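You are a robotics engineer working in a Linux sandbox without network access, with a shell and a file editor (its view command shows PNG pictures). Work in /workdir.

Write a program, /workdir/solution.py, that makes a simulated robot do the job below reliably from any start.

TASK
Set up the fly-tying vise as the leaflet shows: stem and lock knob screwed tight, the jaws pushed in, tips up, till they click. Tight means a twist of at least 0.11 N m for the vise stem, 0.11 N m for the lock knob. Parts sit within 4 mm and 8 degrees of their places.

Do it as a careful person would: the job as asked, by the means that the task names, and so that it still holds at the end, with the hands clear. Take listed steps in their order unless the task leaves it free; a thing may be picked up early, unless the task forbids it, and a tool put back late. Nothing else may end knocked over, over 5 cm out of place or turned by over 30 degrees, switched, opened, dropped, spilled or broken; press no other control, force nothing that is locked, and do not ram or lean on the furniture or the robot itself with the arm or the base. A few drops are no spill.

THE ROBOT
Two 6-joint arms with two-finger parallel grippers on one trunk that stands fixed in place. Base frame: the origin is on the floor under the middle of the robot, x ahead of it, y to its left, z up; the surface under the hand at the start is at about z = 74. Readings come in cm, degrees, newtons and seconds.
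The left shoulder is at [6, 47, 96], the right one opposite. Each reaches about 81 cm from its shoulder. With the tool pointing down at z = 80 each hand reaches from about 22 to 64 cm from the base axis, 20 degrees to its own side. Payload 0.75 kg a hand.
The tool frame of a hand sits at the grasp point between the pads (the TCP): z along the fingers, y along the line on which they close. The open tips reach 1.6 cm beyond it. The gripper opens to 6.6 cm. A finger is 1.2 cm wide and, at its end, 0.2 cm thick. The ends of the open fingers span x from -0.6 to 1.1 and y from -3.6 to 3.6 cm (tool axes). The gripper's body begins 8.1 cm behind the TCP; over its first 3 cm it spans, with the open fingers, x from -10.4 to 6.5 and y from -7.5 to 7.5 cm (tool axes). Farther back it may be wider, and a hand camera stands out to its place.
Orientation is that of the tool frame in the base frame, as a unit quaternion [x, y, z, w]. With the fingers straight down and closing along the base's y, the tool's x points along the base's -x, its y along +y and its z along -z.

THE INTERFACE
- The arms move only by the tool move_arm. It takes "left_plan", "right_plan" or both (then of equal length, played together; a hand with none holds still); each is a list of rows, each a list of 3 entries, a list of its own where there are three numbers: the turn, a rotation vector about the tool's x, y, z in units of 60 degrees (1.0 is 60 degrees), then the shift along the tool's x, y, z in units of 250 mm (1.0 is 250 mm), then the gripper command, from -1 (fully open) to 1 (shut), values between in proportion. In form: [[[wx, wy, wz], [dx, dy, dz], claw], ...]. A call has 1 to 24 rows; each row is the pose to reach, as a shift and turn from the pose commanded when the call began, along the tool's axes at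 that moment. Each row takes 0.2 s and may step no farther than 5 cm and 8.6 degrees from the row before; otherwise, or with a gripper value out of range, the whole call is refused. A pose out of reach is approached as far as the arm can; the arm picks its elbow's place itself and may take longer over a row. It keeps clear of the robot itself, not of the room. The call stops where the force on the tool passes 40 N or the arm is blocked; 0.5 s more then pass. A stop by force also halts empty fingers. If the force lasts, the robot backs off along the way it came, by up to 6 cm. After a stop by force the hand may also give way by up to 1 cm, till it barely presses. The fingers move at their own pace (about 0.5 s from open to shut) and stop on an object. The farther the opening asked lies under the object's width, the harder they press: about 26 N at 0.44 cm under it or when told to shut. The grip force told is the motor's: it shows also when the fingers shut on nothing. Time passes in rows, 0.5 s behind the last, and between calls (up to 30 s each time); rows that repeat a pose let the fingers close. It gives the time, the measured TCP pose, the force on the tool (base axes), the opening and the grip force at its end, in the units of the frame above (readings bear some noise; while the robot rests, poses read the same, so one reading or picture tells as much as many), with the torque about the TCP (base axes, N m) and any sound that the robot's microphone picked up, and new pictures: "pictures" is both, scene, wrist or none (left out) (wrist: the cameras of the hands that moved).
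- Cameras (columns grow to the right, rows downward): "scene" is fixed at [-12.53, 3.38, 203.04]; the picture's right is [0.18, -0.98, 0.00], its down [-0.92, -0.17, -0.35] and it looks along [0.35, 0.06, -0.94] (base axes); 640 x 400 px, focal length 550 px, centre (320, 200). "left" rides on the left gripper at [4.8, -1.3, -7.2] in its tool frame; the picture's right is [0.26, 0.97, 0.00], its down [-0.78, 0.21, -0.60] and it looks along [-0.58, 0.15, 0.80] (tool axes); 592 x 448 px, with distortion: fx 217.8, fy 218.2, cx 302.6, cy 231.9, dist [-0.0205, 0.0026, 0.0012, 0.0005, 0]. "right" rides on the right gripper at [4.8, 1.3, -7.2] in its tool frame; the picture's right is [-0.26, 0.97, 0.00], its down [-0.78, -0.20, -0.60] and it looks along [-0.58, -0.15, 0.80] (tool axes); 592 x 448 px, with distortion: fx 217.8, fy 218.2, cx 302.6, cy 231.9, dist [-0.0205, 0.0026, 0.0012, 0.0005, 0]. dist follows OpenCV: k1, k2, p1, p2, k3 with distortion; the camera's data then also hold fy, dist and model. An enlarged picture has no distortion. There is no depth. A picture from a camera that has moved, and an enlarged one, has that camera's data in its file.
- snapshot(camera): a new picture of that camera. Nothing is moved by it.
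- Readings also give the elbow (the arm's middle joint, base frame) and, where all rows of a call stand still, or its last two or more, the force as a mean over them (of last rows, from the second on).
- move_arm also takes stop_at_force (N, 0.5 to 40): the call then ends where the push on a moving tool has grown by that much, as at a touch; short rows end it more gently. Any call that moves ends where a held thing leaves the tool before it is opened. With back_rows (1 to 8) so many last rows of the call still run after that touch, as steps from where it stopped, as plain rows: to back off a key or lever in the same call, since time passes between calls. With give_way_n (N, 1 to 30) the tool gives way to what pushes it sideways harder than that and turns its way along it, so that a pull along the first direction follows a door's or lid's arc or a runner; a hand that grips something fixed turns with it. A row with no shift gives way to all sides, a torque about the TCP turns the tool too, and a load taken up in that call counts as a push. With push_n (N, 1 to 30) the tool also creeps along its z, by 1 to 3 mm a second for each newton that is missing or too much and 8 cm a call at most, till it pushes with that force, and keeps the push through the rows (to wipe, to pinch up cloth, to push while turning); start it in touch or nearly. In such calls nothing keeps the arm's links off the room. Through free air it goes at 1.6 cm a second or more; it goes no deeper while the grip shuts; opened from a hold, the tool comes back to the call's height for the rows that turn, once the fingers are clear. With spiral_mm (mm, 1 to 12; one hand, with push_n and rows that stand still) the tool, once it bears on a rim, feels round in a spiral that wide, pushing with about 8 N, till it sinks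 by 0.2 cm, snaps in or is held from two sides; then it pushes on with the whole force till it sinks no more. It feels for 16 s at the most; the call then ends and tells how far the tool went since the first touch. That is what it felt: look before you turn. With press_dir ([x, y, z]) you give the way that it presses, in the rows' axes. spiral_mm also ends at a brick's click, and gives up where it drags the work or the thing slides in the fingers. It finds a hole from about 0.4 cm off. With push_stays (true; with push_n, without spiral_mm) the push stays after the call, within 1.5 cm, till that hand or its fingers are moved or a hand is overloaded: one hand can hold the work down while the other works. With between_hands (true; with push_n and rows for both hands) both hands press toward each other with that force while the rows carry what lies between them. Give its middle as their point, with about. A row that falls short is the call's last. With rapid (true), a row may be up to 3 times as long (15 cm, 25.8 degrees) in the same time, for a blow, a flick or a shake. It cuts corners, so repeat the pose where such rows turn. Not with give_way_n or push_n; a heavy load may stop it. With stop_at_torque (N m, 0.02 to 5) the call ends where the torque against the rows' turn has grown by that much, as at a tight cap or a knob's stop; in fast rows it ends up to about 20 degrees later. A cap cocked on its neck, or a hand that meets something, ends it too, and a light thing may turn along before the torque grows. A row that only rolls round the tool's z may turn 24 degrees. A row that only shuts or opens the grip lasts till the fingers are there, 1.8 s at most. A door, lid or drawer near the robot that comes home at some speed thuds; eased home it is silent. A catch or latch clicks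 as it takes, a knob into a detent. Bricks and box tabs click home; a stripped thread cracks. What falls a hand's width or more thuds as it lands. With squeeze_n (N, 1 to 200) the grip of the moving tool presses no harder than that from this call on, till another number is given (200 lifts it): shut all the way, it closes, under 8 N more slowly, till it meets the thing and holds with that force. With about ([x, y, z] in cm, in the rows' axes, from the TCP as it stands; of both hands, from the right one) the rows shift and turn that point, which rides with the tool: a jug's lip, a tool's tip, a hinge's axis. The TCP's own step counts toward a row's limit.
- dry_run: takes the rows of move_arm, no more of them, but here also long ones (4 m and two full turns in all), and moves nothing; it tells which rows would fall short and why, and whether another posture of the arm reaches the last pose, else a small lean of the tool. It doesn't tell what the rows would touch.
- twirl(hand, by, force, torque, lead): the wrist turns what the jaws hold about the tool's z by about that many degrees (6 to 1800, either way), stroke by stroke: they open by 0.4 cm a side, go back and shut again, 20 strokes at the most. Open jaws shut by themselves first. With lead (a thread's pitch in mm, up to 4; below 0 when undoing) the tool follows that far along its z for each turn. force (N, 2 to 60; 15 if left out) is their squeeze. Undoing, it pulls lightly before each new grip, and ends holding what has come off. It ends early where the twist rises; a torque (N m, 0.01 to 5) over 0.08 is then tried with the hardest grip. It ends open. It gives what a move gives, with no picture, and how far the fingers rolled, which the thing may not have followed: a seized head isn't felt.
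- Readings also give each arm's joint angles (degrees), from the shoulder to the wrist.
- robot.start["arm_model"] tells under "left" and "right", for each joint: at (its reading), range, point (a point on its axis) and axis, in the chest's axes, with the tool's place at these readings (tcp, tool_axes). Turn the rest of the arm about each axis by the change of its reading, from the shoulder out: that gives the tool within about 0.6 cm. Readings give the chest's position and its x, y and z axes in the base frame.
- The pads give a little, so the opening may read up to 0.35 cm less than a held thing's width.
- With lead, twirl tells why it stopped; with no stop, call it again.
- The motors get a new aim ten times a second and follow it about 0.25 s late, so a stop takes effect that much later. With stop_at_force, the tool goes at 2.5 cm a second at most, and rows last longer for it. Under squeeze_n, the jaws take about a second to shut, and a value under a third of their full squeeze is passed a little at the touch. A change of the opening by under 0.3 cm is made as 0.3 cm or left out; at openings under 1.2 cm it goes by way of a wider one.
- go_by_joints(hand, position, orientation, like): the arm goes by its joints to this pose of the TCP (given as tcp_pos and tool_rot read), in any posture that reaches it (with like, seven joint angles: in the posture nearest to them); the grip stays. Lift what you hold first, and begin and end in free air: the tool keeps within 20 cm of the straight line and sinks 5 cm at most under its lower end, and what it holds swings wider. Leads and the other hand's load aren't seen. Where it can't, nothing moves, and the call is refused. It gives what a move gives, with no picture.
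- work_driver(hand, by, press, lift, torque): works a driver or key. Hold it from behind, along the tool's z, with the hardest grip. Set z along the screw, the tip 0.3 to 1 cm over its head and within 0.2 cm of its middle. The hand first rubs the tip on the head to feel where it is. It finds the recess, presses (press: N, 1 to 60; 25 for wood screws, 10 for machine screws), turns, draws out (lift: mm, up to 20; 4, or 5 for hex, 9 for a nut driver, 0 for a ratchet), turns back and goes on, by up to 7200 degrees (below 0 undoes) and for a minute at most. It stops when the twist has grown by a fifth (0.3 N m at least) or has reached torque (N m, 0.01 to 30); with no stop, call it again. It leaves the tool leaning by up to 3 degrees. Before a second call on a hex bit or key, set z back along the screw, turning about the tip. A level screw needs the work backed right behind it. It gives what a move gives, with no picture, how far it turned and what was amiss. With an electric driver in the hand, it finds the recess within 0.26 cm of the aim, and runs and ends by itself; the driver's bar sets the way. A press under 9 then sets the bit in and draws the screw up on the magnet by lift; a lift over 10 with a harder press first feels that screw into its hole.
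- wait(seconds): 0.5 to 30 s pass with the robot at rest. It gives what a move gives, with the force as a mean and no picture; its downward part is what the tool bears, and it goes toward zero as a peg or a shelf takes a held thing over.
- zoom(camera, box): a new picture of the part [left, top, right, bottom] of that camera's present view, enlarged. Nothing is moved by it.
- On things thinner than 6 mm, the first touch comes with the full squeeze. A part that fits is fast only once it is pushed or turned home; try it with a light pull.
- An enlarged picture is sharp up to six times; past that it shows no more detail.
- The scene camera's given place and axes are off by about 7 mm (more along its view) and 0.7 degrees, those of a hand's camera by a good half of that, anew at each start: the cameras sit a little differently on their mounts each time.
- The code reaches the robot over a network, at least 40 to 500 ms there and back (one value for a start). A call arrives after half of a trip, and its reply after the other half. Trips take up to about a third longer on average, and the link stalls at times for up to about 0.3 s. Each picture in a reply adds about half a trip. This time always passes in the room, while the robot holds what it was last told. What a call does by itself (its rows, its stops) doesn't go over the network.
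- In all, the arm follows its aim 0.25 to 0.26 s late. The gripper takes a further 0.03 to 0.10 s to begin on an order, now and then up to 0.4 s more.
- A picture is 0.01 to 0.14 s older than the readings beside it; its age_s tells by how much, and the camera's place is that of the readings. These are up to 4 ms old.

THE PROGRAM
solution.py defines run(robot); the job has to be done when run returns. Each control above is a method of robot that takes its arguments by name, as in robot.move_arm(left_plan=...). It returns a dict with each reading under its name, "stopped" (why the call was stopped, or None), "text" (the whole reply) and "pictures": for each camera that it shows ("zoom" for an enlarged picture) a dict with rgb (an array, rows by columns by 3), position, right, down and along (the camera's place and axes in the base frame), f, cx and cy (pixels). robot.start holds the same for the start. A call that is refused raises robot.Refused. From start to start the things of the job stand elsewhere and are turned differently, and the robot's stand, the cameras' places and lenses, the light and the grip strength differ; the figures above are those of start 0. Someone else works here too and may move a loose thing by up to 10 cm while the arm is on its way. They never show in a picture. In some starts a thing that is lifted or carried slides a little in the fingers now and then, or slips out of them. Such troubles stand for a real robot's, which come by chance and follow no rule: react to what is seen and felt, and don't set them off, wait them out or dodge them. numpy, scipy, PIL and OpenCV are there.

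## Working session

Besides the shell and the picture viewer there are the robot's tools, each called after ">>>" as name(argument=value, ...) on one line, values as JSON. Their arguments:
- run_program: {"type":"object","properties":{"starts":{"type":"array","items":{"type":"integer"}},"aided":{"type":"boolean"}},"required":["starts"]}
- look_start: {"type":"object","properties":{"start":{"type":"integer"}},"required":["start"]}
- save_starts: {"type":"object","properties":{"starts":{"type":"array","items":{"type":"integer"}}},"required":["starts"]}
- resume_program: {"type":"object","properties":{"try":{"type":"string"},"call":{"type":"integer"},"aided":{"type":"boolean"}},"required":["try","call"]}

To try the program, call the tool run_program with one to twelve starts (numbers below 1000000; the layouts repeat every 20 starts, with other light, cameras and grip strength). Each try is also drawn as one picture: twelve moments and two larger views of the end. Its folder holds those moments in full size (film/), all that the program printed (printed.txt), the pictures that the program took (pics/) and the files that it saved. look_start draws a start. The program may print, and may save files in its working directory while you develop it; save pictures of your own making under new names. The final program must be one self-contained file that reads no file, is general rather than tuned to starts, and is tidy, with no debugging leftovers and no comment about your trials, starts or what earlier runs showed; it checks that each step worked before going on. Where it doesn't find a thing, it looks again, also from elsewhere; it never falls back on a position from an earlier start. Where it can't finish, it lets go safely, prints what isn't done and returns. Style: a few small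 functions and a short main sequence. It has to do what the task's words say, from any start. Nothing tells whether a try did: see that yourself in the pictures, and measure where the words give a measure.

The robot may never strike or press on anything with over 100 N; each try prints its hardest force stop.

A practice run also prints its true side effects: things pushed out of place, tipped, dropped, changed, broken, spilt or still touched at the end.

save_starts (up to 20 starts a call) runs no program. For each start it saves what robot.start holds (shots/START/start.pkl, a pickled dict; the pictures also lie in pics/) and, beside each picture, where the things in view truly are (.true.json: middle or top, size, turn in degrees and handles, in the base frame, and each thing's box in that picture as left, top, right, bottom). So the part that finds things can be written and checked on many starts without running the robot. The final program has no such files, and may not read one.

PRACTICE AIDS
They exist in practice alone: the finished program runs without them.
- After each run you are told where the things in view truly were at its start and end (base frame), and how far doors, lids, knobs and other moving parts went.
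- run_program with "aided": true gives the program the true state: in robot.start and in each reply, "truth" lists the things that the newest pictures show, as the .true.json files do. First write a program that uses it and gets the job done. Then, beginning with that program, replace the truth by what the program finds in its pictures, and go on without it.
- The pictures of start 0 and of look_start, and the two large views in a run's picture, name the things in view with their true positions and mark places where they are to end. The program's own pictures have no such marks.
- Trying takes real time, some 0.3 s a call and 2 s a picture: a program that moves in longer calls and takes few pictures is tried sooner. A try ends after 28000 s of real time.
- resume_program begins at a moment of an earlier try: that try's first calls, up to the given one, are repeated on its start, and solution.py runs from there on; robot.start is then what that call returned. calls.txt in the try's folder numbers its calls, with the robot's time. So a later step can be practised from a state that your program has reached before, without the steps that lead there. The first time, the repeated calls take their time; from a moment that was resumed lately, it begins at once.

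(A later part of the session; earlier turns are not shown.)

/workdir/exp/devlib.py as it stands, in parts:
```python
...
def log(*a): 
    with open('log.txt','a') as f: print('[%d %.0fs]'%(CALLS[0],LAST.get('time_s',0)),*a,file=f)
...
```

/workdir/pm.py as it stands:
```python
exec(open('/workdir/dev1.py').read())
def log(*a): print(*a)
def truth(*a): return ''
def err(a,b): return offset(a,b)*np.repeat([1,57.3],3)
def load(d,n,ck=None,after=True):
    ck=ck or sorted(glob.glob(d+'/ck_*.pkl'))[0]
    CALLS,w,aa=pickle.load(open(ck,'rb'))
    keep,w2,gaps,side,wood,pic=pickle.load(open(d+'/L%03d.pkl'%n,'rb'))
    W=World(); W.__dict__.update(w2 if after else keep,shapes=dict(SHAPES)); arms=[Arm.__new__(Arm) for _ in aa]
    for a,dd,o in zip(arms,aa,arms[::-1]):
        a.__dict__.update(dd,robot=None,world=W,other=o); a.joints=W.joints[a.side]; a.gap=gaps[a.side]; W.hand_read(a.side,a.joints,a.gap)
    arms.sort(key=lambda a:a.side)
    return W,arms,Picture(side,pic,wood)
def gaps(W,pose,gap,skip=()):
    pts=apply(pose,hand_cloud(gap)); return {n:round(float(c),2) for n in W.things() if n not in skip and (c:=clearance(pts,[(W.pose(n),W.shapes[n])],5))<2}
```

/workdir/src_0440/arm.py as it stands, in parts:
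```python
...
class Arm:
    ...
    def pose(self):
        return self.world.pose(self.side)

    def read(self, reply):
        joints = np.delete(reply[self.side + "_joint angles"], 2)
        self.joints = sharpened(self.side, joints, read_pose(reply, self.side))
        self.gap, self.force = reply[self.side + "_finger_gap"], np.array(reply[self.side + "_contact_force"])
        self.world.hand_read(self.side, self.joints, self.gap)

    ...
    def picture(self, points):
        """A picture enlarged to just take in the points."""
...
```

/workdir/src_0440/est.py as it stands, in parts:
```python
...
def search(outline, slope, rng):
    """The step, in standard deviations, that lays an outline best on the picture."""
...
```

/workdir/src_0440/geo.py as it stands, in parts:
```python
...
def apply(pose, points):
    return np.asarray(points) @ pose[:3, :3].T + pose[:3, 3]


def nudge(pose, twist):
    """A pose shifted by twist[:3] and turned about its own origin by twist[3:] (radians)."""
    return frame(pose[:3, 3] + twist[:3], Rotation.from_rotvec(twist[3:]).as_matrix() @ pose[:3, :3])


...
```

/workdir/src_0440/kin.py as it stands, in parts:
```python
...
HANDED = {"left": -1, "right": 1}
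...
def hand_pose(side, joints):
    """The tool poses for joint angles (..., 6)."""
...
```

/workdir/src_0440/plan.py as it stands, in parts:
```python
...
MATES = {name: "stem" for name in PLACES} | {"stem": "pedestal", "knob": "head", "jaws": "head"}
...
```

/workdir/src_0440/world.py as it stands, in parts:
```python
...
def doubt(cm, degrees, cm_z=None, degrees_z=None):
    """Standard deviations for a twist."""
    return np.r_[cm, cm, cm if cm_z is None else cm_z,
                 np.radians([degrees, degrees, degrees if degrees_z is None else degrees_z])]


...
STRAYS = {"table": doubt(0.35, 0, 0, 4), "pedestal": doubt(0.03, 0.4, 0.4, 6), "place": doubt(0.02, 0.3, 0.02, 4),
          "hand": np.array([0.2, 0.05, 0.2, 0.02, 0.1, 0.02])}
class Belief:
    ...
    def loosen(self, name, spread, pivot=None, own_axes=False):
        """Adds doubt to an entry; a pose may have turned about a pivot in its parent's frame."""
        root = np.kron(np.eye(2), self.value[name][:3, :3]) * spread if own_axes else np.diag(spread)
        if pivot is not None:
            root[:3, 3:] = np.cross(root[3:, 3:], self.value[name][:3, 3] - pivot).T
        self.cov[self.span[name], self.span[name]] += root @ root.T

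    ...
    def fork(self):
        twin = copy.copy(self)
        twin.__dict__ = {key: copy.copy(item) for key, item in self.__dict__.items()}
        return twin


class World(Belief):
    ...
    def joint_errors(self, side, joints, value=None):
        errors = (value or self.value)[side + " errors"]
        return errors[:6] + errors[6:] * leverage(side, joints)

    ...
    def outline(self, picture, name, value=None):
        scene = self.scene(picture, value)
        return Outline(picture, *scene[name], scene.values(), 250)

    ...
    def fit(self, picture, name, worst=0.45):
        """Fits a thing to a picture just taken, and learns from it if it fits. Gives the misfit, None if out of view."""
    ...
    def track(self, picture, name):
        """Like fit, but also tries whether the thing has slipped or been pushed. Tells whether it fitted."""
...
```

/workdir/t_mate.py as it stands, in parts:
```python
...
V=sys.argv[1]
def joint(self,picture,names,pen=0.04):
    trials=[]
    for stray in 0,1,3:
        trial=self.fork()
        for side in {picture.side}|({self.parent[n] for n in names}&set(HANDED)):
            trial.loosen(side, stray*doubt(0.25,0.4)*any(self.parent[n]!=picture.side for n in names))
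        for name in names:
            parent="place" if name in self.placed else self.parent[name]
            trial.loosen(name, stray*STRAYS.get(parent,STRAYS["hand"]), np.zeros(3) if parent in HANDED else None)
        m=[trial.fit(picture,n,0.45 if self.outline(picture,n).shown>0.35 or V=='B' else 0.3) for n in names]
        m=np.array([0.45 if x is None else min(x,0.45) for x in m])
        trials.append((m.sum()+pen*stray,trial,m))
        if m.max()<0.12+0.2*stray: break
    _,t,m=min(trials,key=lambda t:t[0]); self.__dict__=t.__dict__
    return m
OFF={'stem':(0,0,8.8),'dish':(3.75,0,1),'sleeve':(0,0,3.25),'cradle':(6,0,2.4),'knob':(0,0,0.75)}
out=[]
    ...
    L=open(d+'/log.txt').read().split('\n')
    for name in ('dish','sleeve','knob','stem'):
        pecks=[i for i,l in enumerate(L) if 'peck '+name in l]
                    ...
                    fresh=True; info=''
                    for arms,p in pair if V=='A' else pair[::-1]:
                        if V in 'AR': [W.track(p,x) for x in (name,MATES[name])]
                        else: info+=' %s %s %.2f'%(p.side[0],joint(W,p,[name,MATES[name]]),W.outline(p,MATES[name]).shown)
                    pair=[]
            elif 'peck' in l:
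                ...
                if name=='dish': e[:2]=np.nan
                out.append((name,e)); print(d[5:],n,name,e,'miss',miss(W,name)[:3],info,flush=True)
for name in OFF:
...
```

```bash
cd /workdir && python3 - <<'E'
s=open('t_mate.py').read()
s=s.replace("""                    for arms,p in pair if V=='A' else pair[::-1]:
                        if V in 'AR': [W.track(p,x) for x in (name,MATES[name])]
                        else: info+=' %s %s %.2f'%(p.side[0],joint(W,p,[name,MATES[name]]),W.outline(p,MATES[name]).shown)
""","""                    for arms,p in pair if V[1]=='h' else pair[::-1]:
                        info+=' %s %s'%(p.side[0],(joint if V[0]=='j' else single)(W,p,[name,MATES[name]],float(V[2:])))
""")
s=s.replace("0.45 if self.outline(picture,n).shown>0.35 or V=='B' else 0.3","0.45")
s=s.replace("    return m\n","""    return min(trials,key=lambda t:t[0])[1] is trials[0][1],m
def single(self,picture,names,pen):
    res=[]
    for k,name in enumerate(names):
        parent, trials = "place" if name in self.placed else self.parent[name], []
        for stray in 0, 1, 3:
            trial = self.fork()
            trial.loosen(name, stray * STRAYS.get(parent, STRAYS["hand"]), np.zeros(3) if parent in HANDED else None)
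            trial.loosen(picture.side, stray * doubt(0.25, 0.4) * (parent != picture.side))
            misfit = trial.fit(picture, name)
            if misfit is not None and misfit < 0.45:
                trials.append((misfit + pen*stray, trial, stray))
                if misfit < 0.12 + 0.2 * stray: break
        if trials:
            m,t,stray=min(trials, key=lambda trial: trial[0]); self.__dict__=t.__dict__; res.append((stray,round(float(m),2)))
            if stray and k and self.parent[names[0]]!=picture.side: self.fit(picture,names[0])
    return res
""")
s=s.replace("out.append((name,e));","out.append((name,e)) if not (d[-1]=='5' and n>330) else 0;")
s=s.replace("for name in ('dish','sleeve','knob','stem')","for name in ('knob','stem')")
open('t_mate.py','w').write(s)
E
export OMP_NUM_THREADS=1 OPENBLAS_NUM_THREADS=1; R="runs/033_start11 runs/033_start15 runs/034_start0 runs/034_start4 runs/037_start13 runs/037_start18 runs/037_start7 runs/037_start9 runs/038_start1 runs/038_start2 runs/038_start3 runs/038_start5"; time (for v in sh0.06 sw0.06 jh0.08 jw0.08 sh0.1 jw0.14; do echo $v; done | timeout 550 xargs -P2 -I{} sh -c "python3 t_mate.py {} $R > /tmp/m{}.txt 2>&1"); grep -h median /tmp/m[sj]*.txt | grep -v print
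```

```text
jh0.08 stem 20 median [ 0.   -0.   -0.02] rms [0.07 0.05 0.04] max [0.16 0.11 0.09]
jh0.08 knob 15 median [ 0.06  0.01 -0.02] rms [0.08 0.09 0.11] max [0.19 0.26 0.21]
jw0.08 stem 20 median [ 0.01 -0.01 -0.01] rms [0.06 0.05 0.02] max [0.14 0.12 0.05]
jw0.08 knob 15 median [ 0.02 -0.01 -0.08] rms [0.08 0.08 0.09] max [0.23 0.2  0.18]
jw0.14 stem 20 median [ 0.02 -0.01 -0.01] rms [0.09 0.09 0.05] max [0.26 0.24 0.17]
jw0.14 knob 15 median [ 0.03 -0.01 -0.08] rms [0.09 0.08 0.09] max [0.24 0.25 0.17]
sh0.06 stem 20 median [ 0.   -0.01 -0.01] rms [0.06 0.05 0.04] max [0.17 0.11 0.1 ]
sh0.06 knob 15 median [ 0.05  0.01 -0.03] rms [0.08 0.07 0.07] max [0.2  0.15 0.12]
sh0.1 stem 20 median [-0.   -0.01 -0.01] rms [0.08 0.08 0.08] max [0.26 0.31 0.3 ]
sh0.1 knob 15 median [ 0.03 -0.   -0.06] rms [0.08 0.09 0.08] max [0.22 0.26 0.14]
sw0.06 stem 20 median [ 0.02 -0.   -0.01] rms [0.06 0.05 0.02] max [0.13 0.13 0.05]
sw0.06 knob 15 median [ 0.05 -0.   -0.07] rms [0.08 0.06 0.08] max [0.22 0.12 0.16]
real	3m48.315s
user	7m13.996s
sys	0m1.976s
```

```bash
cd /workdir && for v in sw0.06 jw0.08; do grep ' knob\| stem' /tmp/m$v.txt | grep -v median | cut -c1-140; done
```

```text
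033_start11 294 knob [-0.01 -0.04 -0.09] miss [-0.01  0.04  0.05]  r [(0, 0.25), (0, 0.17)] l [(0, 0.2), (0, 0.26)]
033_start11 56 stem [-0.08 -0.04 -0.01] miss [ 0.   -0.   -0.01]  r [(0, 0.2), (0, 0.06)] l [(0, 0.22)]
033_start15 299 knob [ 0.07 -0.04 -0.03] miss [-0.1  -0.22  0.34]  r [(0, 0.28), (0, 0.25)] l [(0, 0.18), (0, 0.39)]
033_start15 302 knob [ 0.05 -0.04  0.06] miss [-0.11 -0.21  0.33]  r [(0, 0.29), (0, 0.25)] l [(0, 0.19), (0, 0.35)]
033_start15 309 knob [ 0.08 -0.01 -0.02] miss [-0.04  0.    0.05]  r [(0, 0.4), (0, 0.3)] l [(0, 0.18), (0, 0.42)]
033_start15 43 stem [-0.01 -0.01 -0.  ] miss [ 0.12 -0.23  0.5 ]  r [(1, 0.27), (0, -0.01)] l [(0, 0.26), (0, 0.14)]
033_start15 46 stem [-0.04 -0.   -0.01] miss [ 0.11 -0.22  0.5 ]  r [(1, 0.3), (0, -0.07)] l [(0, 0.3), (0, 0.12)]
033_start15 53 stem [ 0.02 -0.09  0.03] miss [-0.01  0.01  0.03]  r [(0, 0.25), (0, -0.05)] l [(0, 0.26), (1, 0.16)]
034_start0 286 knob [ 0.05  0.04 -0.01] miss [0.01 0.01 0.04]  l [(0, 0.32), (0, 0.2)] r [(0, 0.31), (0, 0.2)]
034_start0 42 stem [ 0.09  0.09 -0.01] miss [-0.23 -0.15  0.49]  l [(0, 0.34), (0, -0.06)] r [(0, 0.34), (0, 0.21)]
034_start0 45 stem [ 0.06  0.06 -0.04] miss [-0.23 -0.14  0.48]  l [(1, 0.41), (0, -0.08)] r [(0, 0.39), (0, 0.27)]
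034_start0 51 stem [-0.04 -0.05  0.01] miss [ 0.   -0.02  0.01]  l [(0, 0.29), (0, -0.08)] r [(0, 0.28), (0, 0.27)]
034_start4 311 knob [ 0.02  0.12 -0.09] miss [-0.02  0.12  0.07]  r [(0, 0.28), (0, 0.3)] l [(0, 0.27), (1, 0.35)]
034_start4 41 stem [-0.01  0.   -0.02] miss [ 0.01  0.   -0.02]  r [(0, 0.28), (0, -0.02)] l [(0, 0.2), (0, 0.2)]
037_start13 260 knob [-0.06  0.   -0.03] miss [ 0.29 -0.21  0.34]  r [(1, 0.37), (0, 0.05)] l [(0, 0.21), (0, 0.35)]
037_start13 42 stem [0.1 0.  0. ] miss [-0.01  0.01  0.  ]  r [(0, 0.24), (0, 0.13)] l [(0, 0.2), (0, 0.23)]
037_start18 274 knob [-0.02 -0.   -0.11] miss [ 0.02 -0.03  0.05]  r [(1, 0.17), (0, 0.14)] l [(0, 0.19), (0, 0.16)]
037_start18 56 stem [ 0.02 -0.03 -0.01] miss [ 0.46 -0.21  0.49]  r [(1, 0.26), (0, 0.01)] l [(0, 0.23), (0, 0.18)]
037_start18 62 stem [-0.02 -0.02 -0.01] miss [ 0.    0.01 -0.01]  r [(0, 0.21), (0, -0.05)] l [(0, 0.21), (0, 0.3)]
037_start7 272 knob [ 0.12  0.03 -0.12] miss [-0.02 -0.04  0.04]  r [(0, 0.33), (0, 0.08)] l [(0, 0.04), (0, 0.29)]
037_start7 63 stem [ 0.06 -0.    0.02] miss [-0.02 -0.01  0.02]  l [(0, 0.21), (0, 0.04)] r [(0, 0.24), (0, 0.16)]
037_start9 308 knob [ 0.11  0.06 -0.  ] miss [0.2  0.22 0.3 ]  l [(0, 0.26), (0, 0.23)] r [(0, 0.1), (1, 0.24)]
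037_start9 60 stem [ 0.02 -0.03  0.01] miss [-0.03 -0.02  0.01]  l [(0, 0.15), (0, -0.06)] r [(1, 0.23), (0, 0.19)]
038_start1 283 knob [ 0.09 -0.12 -0.07] miss [ 0.07 -0.03  0.05]  l [(0, 0.36), (0, 0.1)] r [(0, 0.26), (1, 0.33)]
038_start1 43 stem [-0.13 -0.02 -0.05] miss [-0.19 -0.   -0.05]  r [(0, 0.21), (0, 0.31)] l [(0, 0.26), (0, 0.11)]
038_start2 270 knob [-0.01 -0.09 -0.07] miss [ 0.   -0.02  0.04]  r [(0, 0.13), (0, 0.14)] l [(0, 0.22), (0, 0.32)]
038_start2 42 stem [ 0.02  0.01 -0.04] miss [-0.01 -0.3   0.47]  r [(1, 0.3), (0, -0.01)] l [(0, 0.29), (0, 0.08)]
038_start2 45 stem [ 0.03 -0.13 -0.02] miss [-0.04 -0.26  0.48]  r [(0, 0.32), (0, -0.03)] l [(0, 0.3), (0, 0.11)]
038_start2 52 stem [ 0.04 -0.   -0.01] miss [-0.01  0.   -0.01]  r [(0, 0.26), (0, -0.04)] l [(0, 0.25), (0, 0.18)]
038_start3 43 stem [ 0.06 -0.    0.02] miss [-0.01  0.01  0.02]  l [(0, 0.25), (0, 0.0)] r [(0, 0.29), (0, 0.07)]
038_start5 312 knob [ 0.    0.07 -0.1 ] miss [-0.05 -0.03  0.05]  r [(1, 0.3), (0, 0.35)] l [(0, 0.21), (0, 0.22)]
038_start5 323 knob [-0.22  0.02 -0.16] miss [-0.03 -0.03  0.07]  r [(0, 0.31), (1, 0.4)] l [(0, 0.24), (1, 0.24)]
038_start5 326 knob [ 0.06 -0.   -0.07] miss [-0.03 -0.01  0.05]  r [(0, 0.28), (0, 0.33)] l [(0, 0.27), (1, 0.2)]
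038_start5 334 knob [-0.63  0.02 -0.44] miss [-0.02 -0.05  0.08]  r [(0, 0.29), (1, 0.37)] l [(0, 0.22), (0, 0.26)]
038_start5 337 knob [-0.34  0.07 -0.26] miss [-0.02 -0.04  0.05]  r [(1, 0.28), (0, 0.31)] l [(1, 0.28), (0, 0.23)]
038_start5 58 stem [ 0.08  0.07 -0.04] miss [-0.07  0.35  0.46]  r [(0, 0.26), (0, 0.05)] l [(0, 0.25), (0, -0.01)]
038_start5 65 stem [-0.01  0.03 -0.03] miss [-0.01  0.01 -0.03]  r [(0, 0.21), (0, 0.07)] l [(0, 0.19), (0, 0.07)]
033_start11 294 knob [-0.01 -0.04 -0.09] miss [-0.01  0.04  0.05]  r (True, array([0.25, 0.17])) l (True, array([0.2 , 0.26]))
033_start11 56 stem [-0.09 -0.04 -0.01] miss [ 0.01  0.02 -0.01]  r (True, array([0.26, 0.08])) l (True, array([0.24, 0.45]))
033_start15 299 knob [ 0.07 -0.04 -0.03] miss [-0.1  -0.22  0.34]  r (True, array([0.28, 0.25])) l (True, array([0.18, 0.39]))
033_start15 302 knob [ 0.05 -0.04  0.06] miss [-0.11 -0.21  0.33]  r (True, array([0.29, 0.25])) l (True, array([0.19, 0.35]))
033_start15 309 knob [ 0.08 -0.01 -0.02] miss [-0.04  0.    0.05]  r (True, array([0.4, 0.3])) l (True, array([0.18, 0.42]))
033_start15 43 stem [-0.02  0.04 -0.  ] miss [ 0.11 -0.21  0.5 ]  r (True, array([ 0.24, -0.02])) l (True, array([0.27, 0.15]))
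033_start15 46 stem [-0.04 -0.01 -0.01] miss [ 0.1  -0.22  0.5 ]  r (False, array([ 0.21, -0.06])) l (True, array([0.25, 0.13]))
033_start15 53 stem [ 0.01 -0.08  0.01] miss [ 0.01 -0.01  0.01]  r (True, array([ 0.24, -0.06])) l (True, array([0.4 , 0.15]))
034_start0 286 knob [ 0.05  0.04 -0.01] miss [0.01 0.01 0.04]  l (True, array([0.32, 0.2 ])) r (True, array([0.31, 0.2 ]))
034_start0 42 stem [ 0.09  0.09 -0.01] miss [-0.23 -0.15  0.49]  l (True, array([ 0.34, -0.06])) r (True, array([0.34, 0.21]))
034_start0 45 stem [ 0.04  0.06 -0.04] miss [-0.23 -0.15  0.48]  l (False, array([ 0.35, -0.05])) r (True, array([0.42, 0.27]))
034_start0 51 stem [-0.04 -0.05  0.01] miss [-0.   -0.02  0.01]  l (True, array([ 0.29, -0.07])) r (True, array([0.28, 0.24]))
034_start4 311 knob [ 0.04  0.2  -0.14] miss [-0.    0.07  0.04]  r (False, array([0.22, 0.21])) l (True, array([0.23, 0.37]))
034_start4 41 stem [-0.01  0.   -0.02] miss [ 0.01  0.   -0.02]  r (True, array([ 0.28, -0.02])) l (True, array([0.2, 0.2]))
037_start13 260 knob [-0.07 -0.   -0.04] miss [ 0.29 -0.2   0.34]  r (True, array([0.35, 0.11])) l (True, array([0.24, 0.32]))
037_start13 42 stem [0.1  0.01 0.  ] miss [-0.01  0.01  0.  ]  r (True, array([0.22, 0.16])) l (True, array([0.22, 0.24]))
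037_start18 274 knob [-0.03  0.   -0.11] miss [ 0.03 -0.04  0.05]  r (True, array([0.18, 0.15])) l (True, array([0.17, 0.17]))
037_start18 56 stem [ 0.   -0.07 -0.01] miss [ 0.47 -0.18  0.49]  r (True, array([ 0.28, -0.04])) l (True, array([0.22, 0.21]))
037_start18 62 stem [-0.02 -0.03 -0.02] miss [ 0.    0.01 -0.01]  r (True, array([ 0.2 , -0.05])) l (True, array([0.22, 0.29]))
037_start7 272 knob [ 0.12  0.03 -0.12] miss [-0.02 -0.04  0.04]  r (True, array([0.33, 0.08])) l (True, array([0.04, 0.29]))
037_start7 63 stem [ 0.07 -0.01  0.02] miss [-0.01 -0.01  0.02]  l (True, array([0.22, 0.01])) r (True, array([0.24, 0.17]))
037_start9 308 knob [ 0.11  0.07 -0.02] miss [0.2  0.21 0.29]  l (True, array([0.26, 0.23])) r (True, array([0.1 , 0.26]))
037_start9 60 stem [-0.02 -0.04  0.01] miss [-0.03  0.01  0.01]  l (False, array([ 0.16, -0.18])) r (True, array([0.27, 0.16]))
038_start1 283 knob [-0.04 -0.16 -0.08] miss [ 0.19 -0.01  0.05]  l (True, array([0.36, 0.1 ])) r (False, array([0.21, 0.28]))
038_start1 43 stem [-0.14 -0.03 -0.05] miss [-0.19 -0.01 -0.05]  r (True, array([0.21, 0.26])) l (True, array([0.25, 0.14]))
038_start2 270 knob [ 0.01 -0.07 -0.06] miss [ 0.   -0.01  0.04]  r (True, array([0.13, 0.13])) l (True, array([0.22, 0.31]))
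038_start2 42 stem [ 0.02  0.02 -0.04] miss [-0.01 -0.31  0.47]  r (False, array([ 0.26, -0.01])) l (True, array([0.28, 0.12]))
038_start2 45 stem [ 0.03 -0.12 -0.02] miss [-0.05 -0.26  0.48]  r (True, array([ 0.31, -0.03])) l (True, array([0.3 , 0.12]))
038_start2 52 stem [ 0.03 -0.   -0.01] miss [-0.01  0.01 -0.01]  r (True, array([ 0.28, -0.04])) l (True, array([0.28, 0.18]))
038_start3 43 stem [ 0.05 -0.01  0.02] miss [-0.01  0.01  0.02]  l (True, array([ 0.25, -0.  ])) r (True, array([0.28, 0.08]))
038_start5 312 knob [-0.    0.08 -0.09] miss [-0.05 -0.01  0.06]  r (False, array([0.24, 0.33])) l (True, array([0.21, 0.18]))
038_start5 323 knob [-0.23 -0.1  -0.18] miss [ 0.03 -0.09  0.07]  r (True, array([0.28, 0.4 ])) l (False, array([0.2, 0.2]))
038_start5 326 knob [ 0.02 -0.05 -0.1 ] miss [-0.02 -0.03  0.06]  r (False, array([0.25, 0.32])) l (True, array([0.27, 0.18]))
038_start5 334 knob [-0.64  0.02 -0.47] miss [-0.03 -0.02  0.07]  r (False, array([0.26, 0.29])) l (True, array([0.24, 0.27]))
038_start5 337 knob [-0.37  0.02 -0.3 ] miss [-0.01 -0.03  0.06]  r (False, array([0.22, 0.27])) l (True, array([0.3 , 0.23]))
038_start5 58 stem [ 0.08  0.07 -0.05] miss [-0.07  0.36  0.45]  r (True, array([0.21, 0.09])) l (True, array([ 0.31, -0.02]))
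038_start5 65 stem [-0.02  0.04 -0.02] miss [ 0.    0.01 -0.02]  r (True, array([0.23, 0.05])) l (True, array([0.22, 0.03]))
```

```bash
cd /workdir && cat > t_b.py <<'E'
exec(open('/workdir/pm.py').read())
W,arms,p=load('runs/038_start5',614)
R=pickle.load(open('runs/038_start5/rec.pkl','rb'))
c=W.pose('head')[:3,3]
for s,aim,j,f,t in R[-34:-3]:
    P=hand_pose(s,j+W.joint_errors(s,j)); P=nudge(P,W.value[s])
    print(s,np.round(aim-j,2),'j6 %.0f'%j[5],P[:3,3]-c,'in tool',apply(inv(P),c+3.6*Z),'F',f,t)
E
export OMP_NUM_THREADS=1 OPENBLAS_NUM_THREADS=1; timeout 100 python3 t_b.py; sed -n '615,640p' runs/038_start5/calls.txt | paste -sd' '; grep -h 'turn [0-9]* twist' runs/038_start1/log.txt | tail -32 | cut -c1-120
```

```text
right [ 0.09 -0.88  0.46  0.66 -0.53 -0.33] j6 -73 [ -4.88 -14.62  11.46] in tool [-0.89  0.41 17.28] F [0.4, -0.4, 1.4] [0.01, 0.03, 0.03]
right [-0.18 -0.59 -1.2  -0.43  0.41 -0.11] j6 10 [-18.01 -57.83  18.31] in tool [-8.51 57.2  23.26] F [2.3, 0.8, 1.2] [0.02, -0.03, 0.01]
left [-0.05 -0.67 -0.66 -0.01  0.15  0.15] j6 10 [-17.96  26.29  18.54] in tool [-15.47 -24.3   20.18] F [1.0, 0.2, 1.6] [0.0, 0.01, -0.02]
left [ 0.27 -1.85  0.83 -0.25 -0.89 -0.5 ] j6 -26 [-0.14 -0.32  8.16] in tool [0.23 0.27 4.56] F [-4.0, 2.7, -1.6] [0.01, 0.01, 0.04]
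left [ 0.06 -2.7   0.55 -0.17 -0.33 -0.21] j6 -26 [-0.19 -0.24  8.07] in tool [0.16 0.26 4.47] F [5.0, -3.6, 1.7] [-0.01, 0.04, 0.0]
left [-0.17 -1.94 -0.27  0.11  0.21 -0.01] j6 -27 [0.06 0.06 6.72] in tool [-0.02 -0.09  3.12] F [4.5, -3.3, 0.1] [0.0, 0.01, 0.01]
left [ 0.37 -1.49 -0.83 -0.05  0.33  0.2 ] j6 -26 [-0.15  0.06  4.64] in tool [-0.11  0.12  1.04] F [4.6, -2.2, 0.4] [0.0, 0.01, 0.03]
left [ 0.26 -1.52 -0.63 -0.25 -0.18  0.15] j6 -26 [-0.19  0.07  4.63] in tool [-0.14  0.15  1.03] F [0.9, -0.3, -0.4] [0.02, -0.07, 0.02]
left [ 0.31 -1.51 -0.82 -0.21 -0.08  0.74] j6 3 [-0.19  0.14  4.54] in tool [-0.23  0.    0.94] F [0.2, -0.1, -0.9] [-0.02, -0.01, 0.0]
left [ 0.3  -1.46 -0.87 -0.22  0.12 -0.14] j6 -6 [-0.15  0.1   4.56] in tool [-0.17  0.04  0.96] F [1.1, -2.3, -0.5] [0.03, 0.01, 0.03]
left [ 0.29 -1.45 -0.89 -0.03  0.01 -0.35] j6 -16 [-0.16  0.17  4.57] in tool [-0.23  0.03  0.97] F [-0.3, 0.5, -1.6] [0.01, 0.0, 0.02]
left [ 0.25 -1.43 -0.9  -0.04  0.24 -0.36] j6 -26 [-0.12  0.09  4.57] in tool [-0.13  0.07  0.97] F [1.6, -1.0, -0.5] [0.0, 0.01, 0.06]
left [ 0.31 -1.44 -0.84 -0.06  0.21 -0.26] j6 -26 [-0.08  0.13  4.6 ] in tool [-0.15  0.01  1.  ] F [2.3, -0.9, -0.3] [0.04, -0.02, 0.06]
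left [ 0.29 -1.37 -0.97  0.07  0.43 -0.42] j6 -165 [-0.04  0.13  4.59] in tool [0.08 0.11 0.99] F [2.6, -1.6, -0.3] [0.13, -0.03, 0.03]
left [ 0.31 -1.37 -0.99 -0.15  0.3  -0.11] j6 -165 [-0.12  0.11  4.58] in tool [0.15 0.05 0.98] F [2.1, -1.6, -0.1] [0.02, -0.09, 0.03]
left [ 0.28 -1.28 -1.13 -0.23  0.17  1.  ] j6 104 [-0.23  0.12  4.59] in tool [ 0.   -0.25  0.99] F [0.2, 0.3, 0.2] [0.04, -0.02, -0.03]
left [ 0.45 -1.22 -0.94 -0.36 -0.18  0.59] j6 104 [-0.19  0.09  4.9 ] in tool [-0.01 -0.2   1.3 ] F [-1.6, 2.0, -0.4] [-0.01, -0.01, -0.03]
left [ 0.48 -1.19 -0.92 -0.34  0.01  0.6 ] j6 104 [-0.11  0.07  4.94] in tool [ 0.01 -0.12  1.34] F [0.6, 0.7, -0.9] [0.11, 0.06, -0.03]
left [ 0.47 -1.2  -1.03  0.08  0.31 -0.71] j6 -164 [0.02 0.14 4.87] in tool [0.02 0.14 1.27] F [2.2, -0.2, 0.4] [0.07, 0.09, 0.04]
left [ 0.42 -1.21 -1.02 -0.09  0.33  0.  ] j6 -165 [-0.03  0.05  4.86] in tool [0.03 0.03 1.26] F [2.0, -1.8, -1.2] [-0.05, -0.02, 0.01]
left [ 0.23 -1.12 -1.25 -0.17  0.2   0.79] j6 104 [-0.25 -0.04  4.83] in tool [-0.15 -0.2   1.23] F [-0.2, -0.2, -0.8] [0.0, -0.01, -0.06]
left [ 0.25 -0.97 -1.47 -0.18  0.34  0.5 ] j6 105 [-0.23 -0.07  4.84] in tool [-0.16 -0.17  1.24] F [1.7, -1.1, -1.2] [0.04, -0.01, -0.03]
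left [ 0.24 -1.01 -1.43 -0.17  0.49  0.49] j6 105 [-0.18 -0.11  4.82] in tool [-0.18 -0.1   1.23] F [2.1, -2.2, -0.7] [0.07, 0.08, -0.02]
left [ 0.72 -1.03 -1.38  0.28  0.71 -0.61] j6 -164 [0.25 0.33 4.83] in tool [-0.11  0.41  1.23] F [2.0, 1.7, -1.8] [-0.13, -0.13, 0.08]
left [ 0.19 -1.   -1.44 -0.    0.69 -0.31] j6 -165 [-0.12 -0.14  4.83] in tool [ 0.03 -0.18  1.23] F [0.8, -1.1, 0.0] [0.0, -0.01, 0.03]
left [ 0.15 -1.02 -1.04 -0.18  0.3   0.71] j6 104 [-0.17 -0.22  5.02] in tool [-0.28 -0.04  1.42] F [-0.6, 0.7, -1.2] [-0.04, -0.05, -0.05]
left [ 0.11 -0.86 -0.85 -0.2   0.26  0.48] j6 105 [-0.18 -0.21  5.12] in tool [-0.27 -0.05  1.52] F [0.9, -1.3, 1.2] [-0.01, 0.02, -0.04]
left [ 0.02 -0.84 -0.87 -0.3   0.02  0.31] j6 105 [-0.32 -0.26  5.12] in tool [-0.37 -0.16  1.52] F [-2.1, 1.7, 0.2] [-0.07, -0.08, 0.04]
left [ 0.02 -0.86 -0.83 -0.3  -0.03  0.31] j6 105 [-0.32 -0.26  5.12] in tool [-0.37 -0.17  1.52] F [-1.4, 1.3, -0.2] [-0.06, -0.02, 0.04]
right [ 0.02 -0.56 -1.15 -0.03  0.05 -0.12] j6 11 [-18.24 -58.05  18.19] in tool [-8.38 57.62 22.9 ] F [1.0, -0.5, 0.2] [-0.02, 0.0, 0.01]
left [ 0.14 -1.28 -0.59 -0.02  0.01  0.21] j6 105 [-0.31 -0.26  5.13] in tool [-0.37 -0.15  1.54] F [-1.0, 0.6, -1.5] [0.01, 0.0, 0.03]
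615 1166.2 s move_arm 616 1167.4 s move_arm 617 1168.8 s move_arm 618 1170.0 s move_arm 619 1171.1 s move_arm 620 1172.2 s move_arm 621 1173.5 s move_arm 622 1175.8 s move_arm 623 1177.1 s move_arm 624 1180.5 s move_arm 625 1181.6 s move_arm 626 1182.9 s move_arm 627 1186.3 s move_arm 628 1187.6 s move_arm 629 1190.9 s move_arm 630 1192.0 s move_arm 631 1193.4 s move_arm 632 1196.8 s move_arm 633 1198.2 s move_arm 634 1201.7 s move_arm 635 1202.7 s move_arm 636 1204.0 s move_arm 637 1205.2 s move_arm 638 1206.3 s move_arm 639 1207.7 s move_arm 640 1209.2 s move_arm
[70 106s] turn 204 twist -0.01 idle 0.03 lag -0.8 gap 0.73 z 92.70 [-0.06  0.04]
[75 115s] turn 474 twist 0.01 idle 0.03 lag -0.5 gap 0.73 z 92.69 [-0.08  0.04]
[80 124s] turn 744 twist 0.03 idle 0.03 lag -1.0 gap 0.73 z 92.76 [-0.07  0.05]
[85 133s] turn 1014 twist -0.02 idle 0.03 lag -1.0 gap 0.73 z 92.82 [-0.09  0.05]
[90 141s] turn 1284 twist -0.01 idle 0.03 lag -0.8 gap 0.73 z 92.85 [-0.18  0.05]
[95 148s] turn 1370 twist 0.01 idle 0.03 lag -0.5 gap 0.73 z 92.87 [-0.1   0.02]
[96 149s] turn 1384 twist 0.05 idle 0.03 lag -0.5 gap 0.73 z 92.87 [-0.11  0.03]
[97 150s] turn 1398 twist 0.00 idle 0.03 lag -0.8 gap 0.73 z 92.87 [-0.12  0.01]
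[98 150s] turn 1412 twist 0.03 idle 0.03 lag -0.6 gap 0.73 z 92.86 [-0.14  0.  ]
[99 151s] turn 1426 twist 0.04 idle 0.03 lag -0.8 gap 0.73 z 92.85 [-0.16 -0.01]
[100 152s] turn 1440 twist 0.19 idle 0.03 lag -1.0 gap 0.73 z 92.82 [-0.19 -0.02]
[101 153s] turn 1444 twist 0.17 idle 0.03 lag -0.6 gap 0.73 z 92.81 [-0.21 -0.03]
[102 153s] turn 1448 twist 0.19 idle 0.03 lag -1.2 gap 0.73 z 92.82 [-0.21 -0.03]
[309 503s] turn 200 twist 0.00 idle 0.01 lag -0.7 gap 2.28 z 94.80 [-0.01 -0.08]
[314 511s] turn 470 twist 0.02 idle 0.01 lag -0.7 gap 2.28 z 94.80 [ 0.02 -0.13]
[319 520s] turn 740 twist 0.02 idle 0.01 lag -0.9 gap 2.28 z 94.66 [-0.22 -0.1 ]
[324 528s] turn 1010 twist 0.03 idle 0.01 lag -0.8 gap 2.24 z 94.91 [-0.07 -0.16]
[329 537s] turn 1280 twist -0.02 idle 0.01 lag -0.6 gap 2.21 z 94.90 [-0.13 -0.15]
[334 546s] turn 1550 twist 0.02 idle 0.01 lag -0.8 gap 2.21 z 94.91 [-0.14 -0.15]
[339 554s] turn 1820 twist 0.04 idle 0.01 lag -1.0 gap 2.24 z 94.81 [-0.19 -0.13]
[344 563s] turn 2090 twist 0.03 idle 0.01 lag -0.6 gap 2.24 z 94.76 [-0.2  -0.12]
[349 570s] turn 2104 twist 0.00 idle 0.01 lag -0.5 gap 2.24 z 94.76 [-0.03 -0.05]
[350 570s] turn 2118 twist 0.04 idle 0.01 lag -0.7 gap 2.24 z 94.76 [-0.02 -0.05]
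[351 571s] turn 2132 twist 0.06 idle 0.01 lag -0.6 gap 2.24 z 94.76 [-0.01 -0.07]
[352 572s] turn 2146 twist 0.03 idle 0.01 lag -0.7 gap 2.24 z 94.75 [-0.01 -0.11]
[353 573s] turn 2160 twist 0.04 idle 0.01 lag -0.5 gap 2.24 z 94.75 [-0.01 -0.13]
[354 573s] turn 2174 twist 0.05 idle 0.01 lag -0.6 gap 2.24 z 94.76 [-0.02 -0.18]
[355 574s] turn 2188 twist 0.14 idle 0.01 lag -0.8 gap 2.24 z 94.75 [-0.03 -0.2 ]
[356 575s] turn 2192 twist 0.22 idle 0.01 lag -0.5 gap 2.24 z 94.75 [-0.03 -0.22]
```

```bash
cd /workdir && python3 - <<'E'
import glob,re,numpy as np
for f in sorted(glob.glob('runs/03[3-8]*/log.txt')):
    cur=[]
    for l in open(f):
        m=re.search(r'turn (\d+) twist.*gap ([\d.]+) z ([\d.]+) \[(.*)\]',l)
        if m: cur.append((float(m[2]),float(m[3]),np.hypot(*map(float,m[4].split()))))
        if ('tight ' in l or 'TROUBLE' in l) and cur:
            c=np.array(cur)[:8]; print(f[5:17],'gap %.2f'%c[0,0],'z',np.round(c[:,1]-(93 if c[0,0]<1 else 94),2),'xy %.2f'%c[:,2].max()); cur=[]
E
```

```text
037_start13/ gap 0.72 z [-0.04 -0.14 -0.2  -0.2  -0.21 -0.18 -0.19 -0.2 ] xy 0.40
037_start18/ gap 0.75 z [-0.21 -0.29 -0.23 -0.03  0.    0.03  0.02  0.02] xy 0.12
037_start18/ gap 2.27 z [0.25 0.17 0.16 0.09 0.09 0.27 0.26 0.21] xy 2.48
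037_start7/l gap 0.72 z [ 0.16  0.08  0.05 -0.01 -0.06  0.   -0.02 -0.02] xy 0.25
037_start7/l gap 2.24 z [0.78 0.84 0.78 0.74 0.74 0.76 0.84 0.83] xy 0.13
037_start9/l gap 0.71 z [ 0.01 -0.02  0.01 -0.26 -0.43 -0.42 -0.39 -0.39] xy 0.42
037_start9/l gap 0.71 z [0.13] xy 0.13
038_start1/l gap 0.73 z [-0.3  -0.31 -0.24 -0.18 -0.15 -0.13 -0.13 -0.13] xy 0.19
038_start1/l gap 2.28 z [0.8  0.8  0.66 0.91 0.9  0.91 0.81 0.76] xy 0.24
038_start2/l gap 0.75 z [ 0.12  0.01 -0.1  -0.16 -0.2  -0.09 -0.1  -0.1 ] xy 0.08
038_start2/l gap 2.24 z [1.18 1.15 1.11 1.03 0.79 0.82 0.83 0.78] xy 0.62
038_start3/l gap 0.72 z [ 0.06  0.03 -0.02  0.05  0.06  0.12  0.12  0.1 ] xy 0.51
038_start5/l gap 0.74 z [ 0.04  0.01  0.1  -0.09 -0.16 -0.17 -0.17 -0.16] xy 0.40
038_start5/l gap 2.29 z [0.85 1.13 1.09] xy 0.64
```

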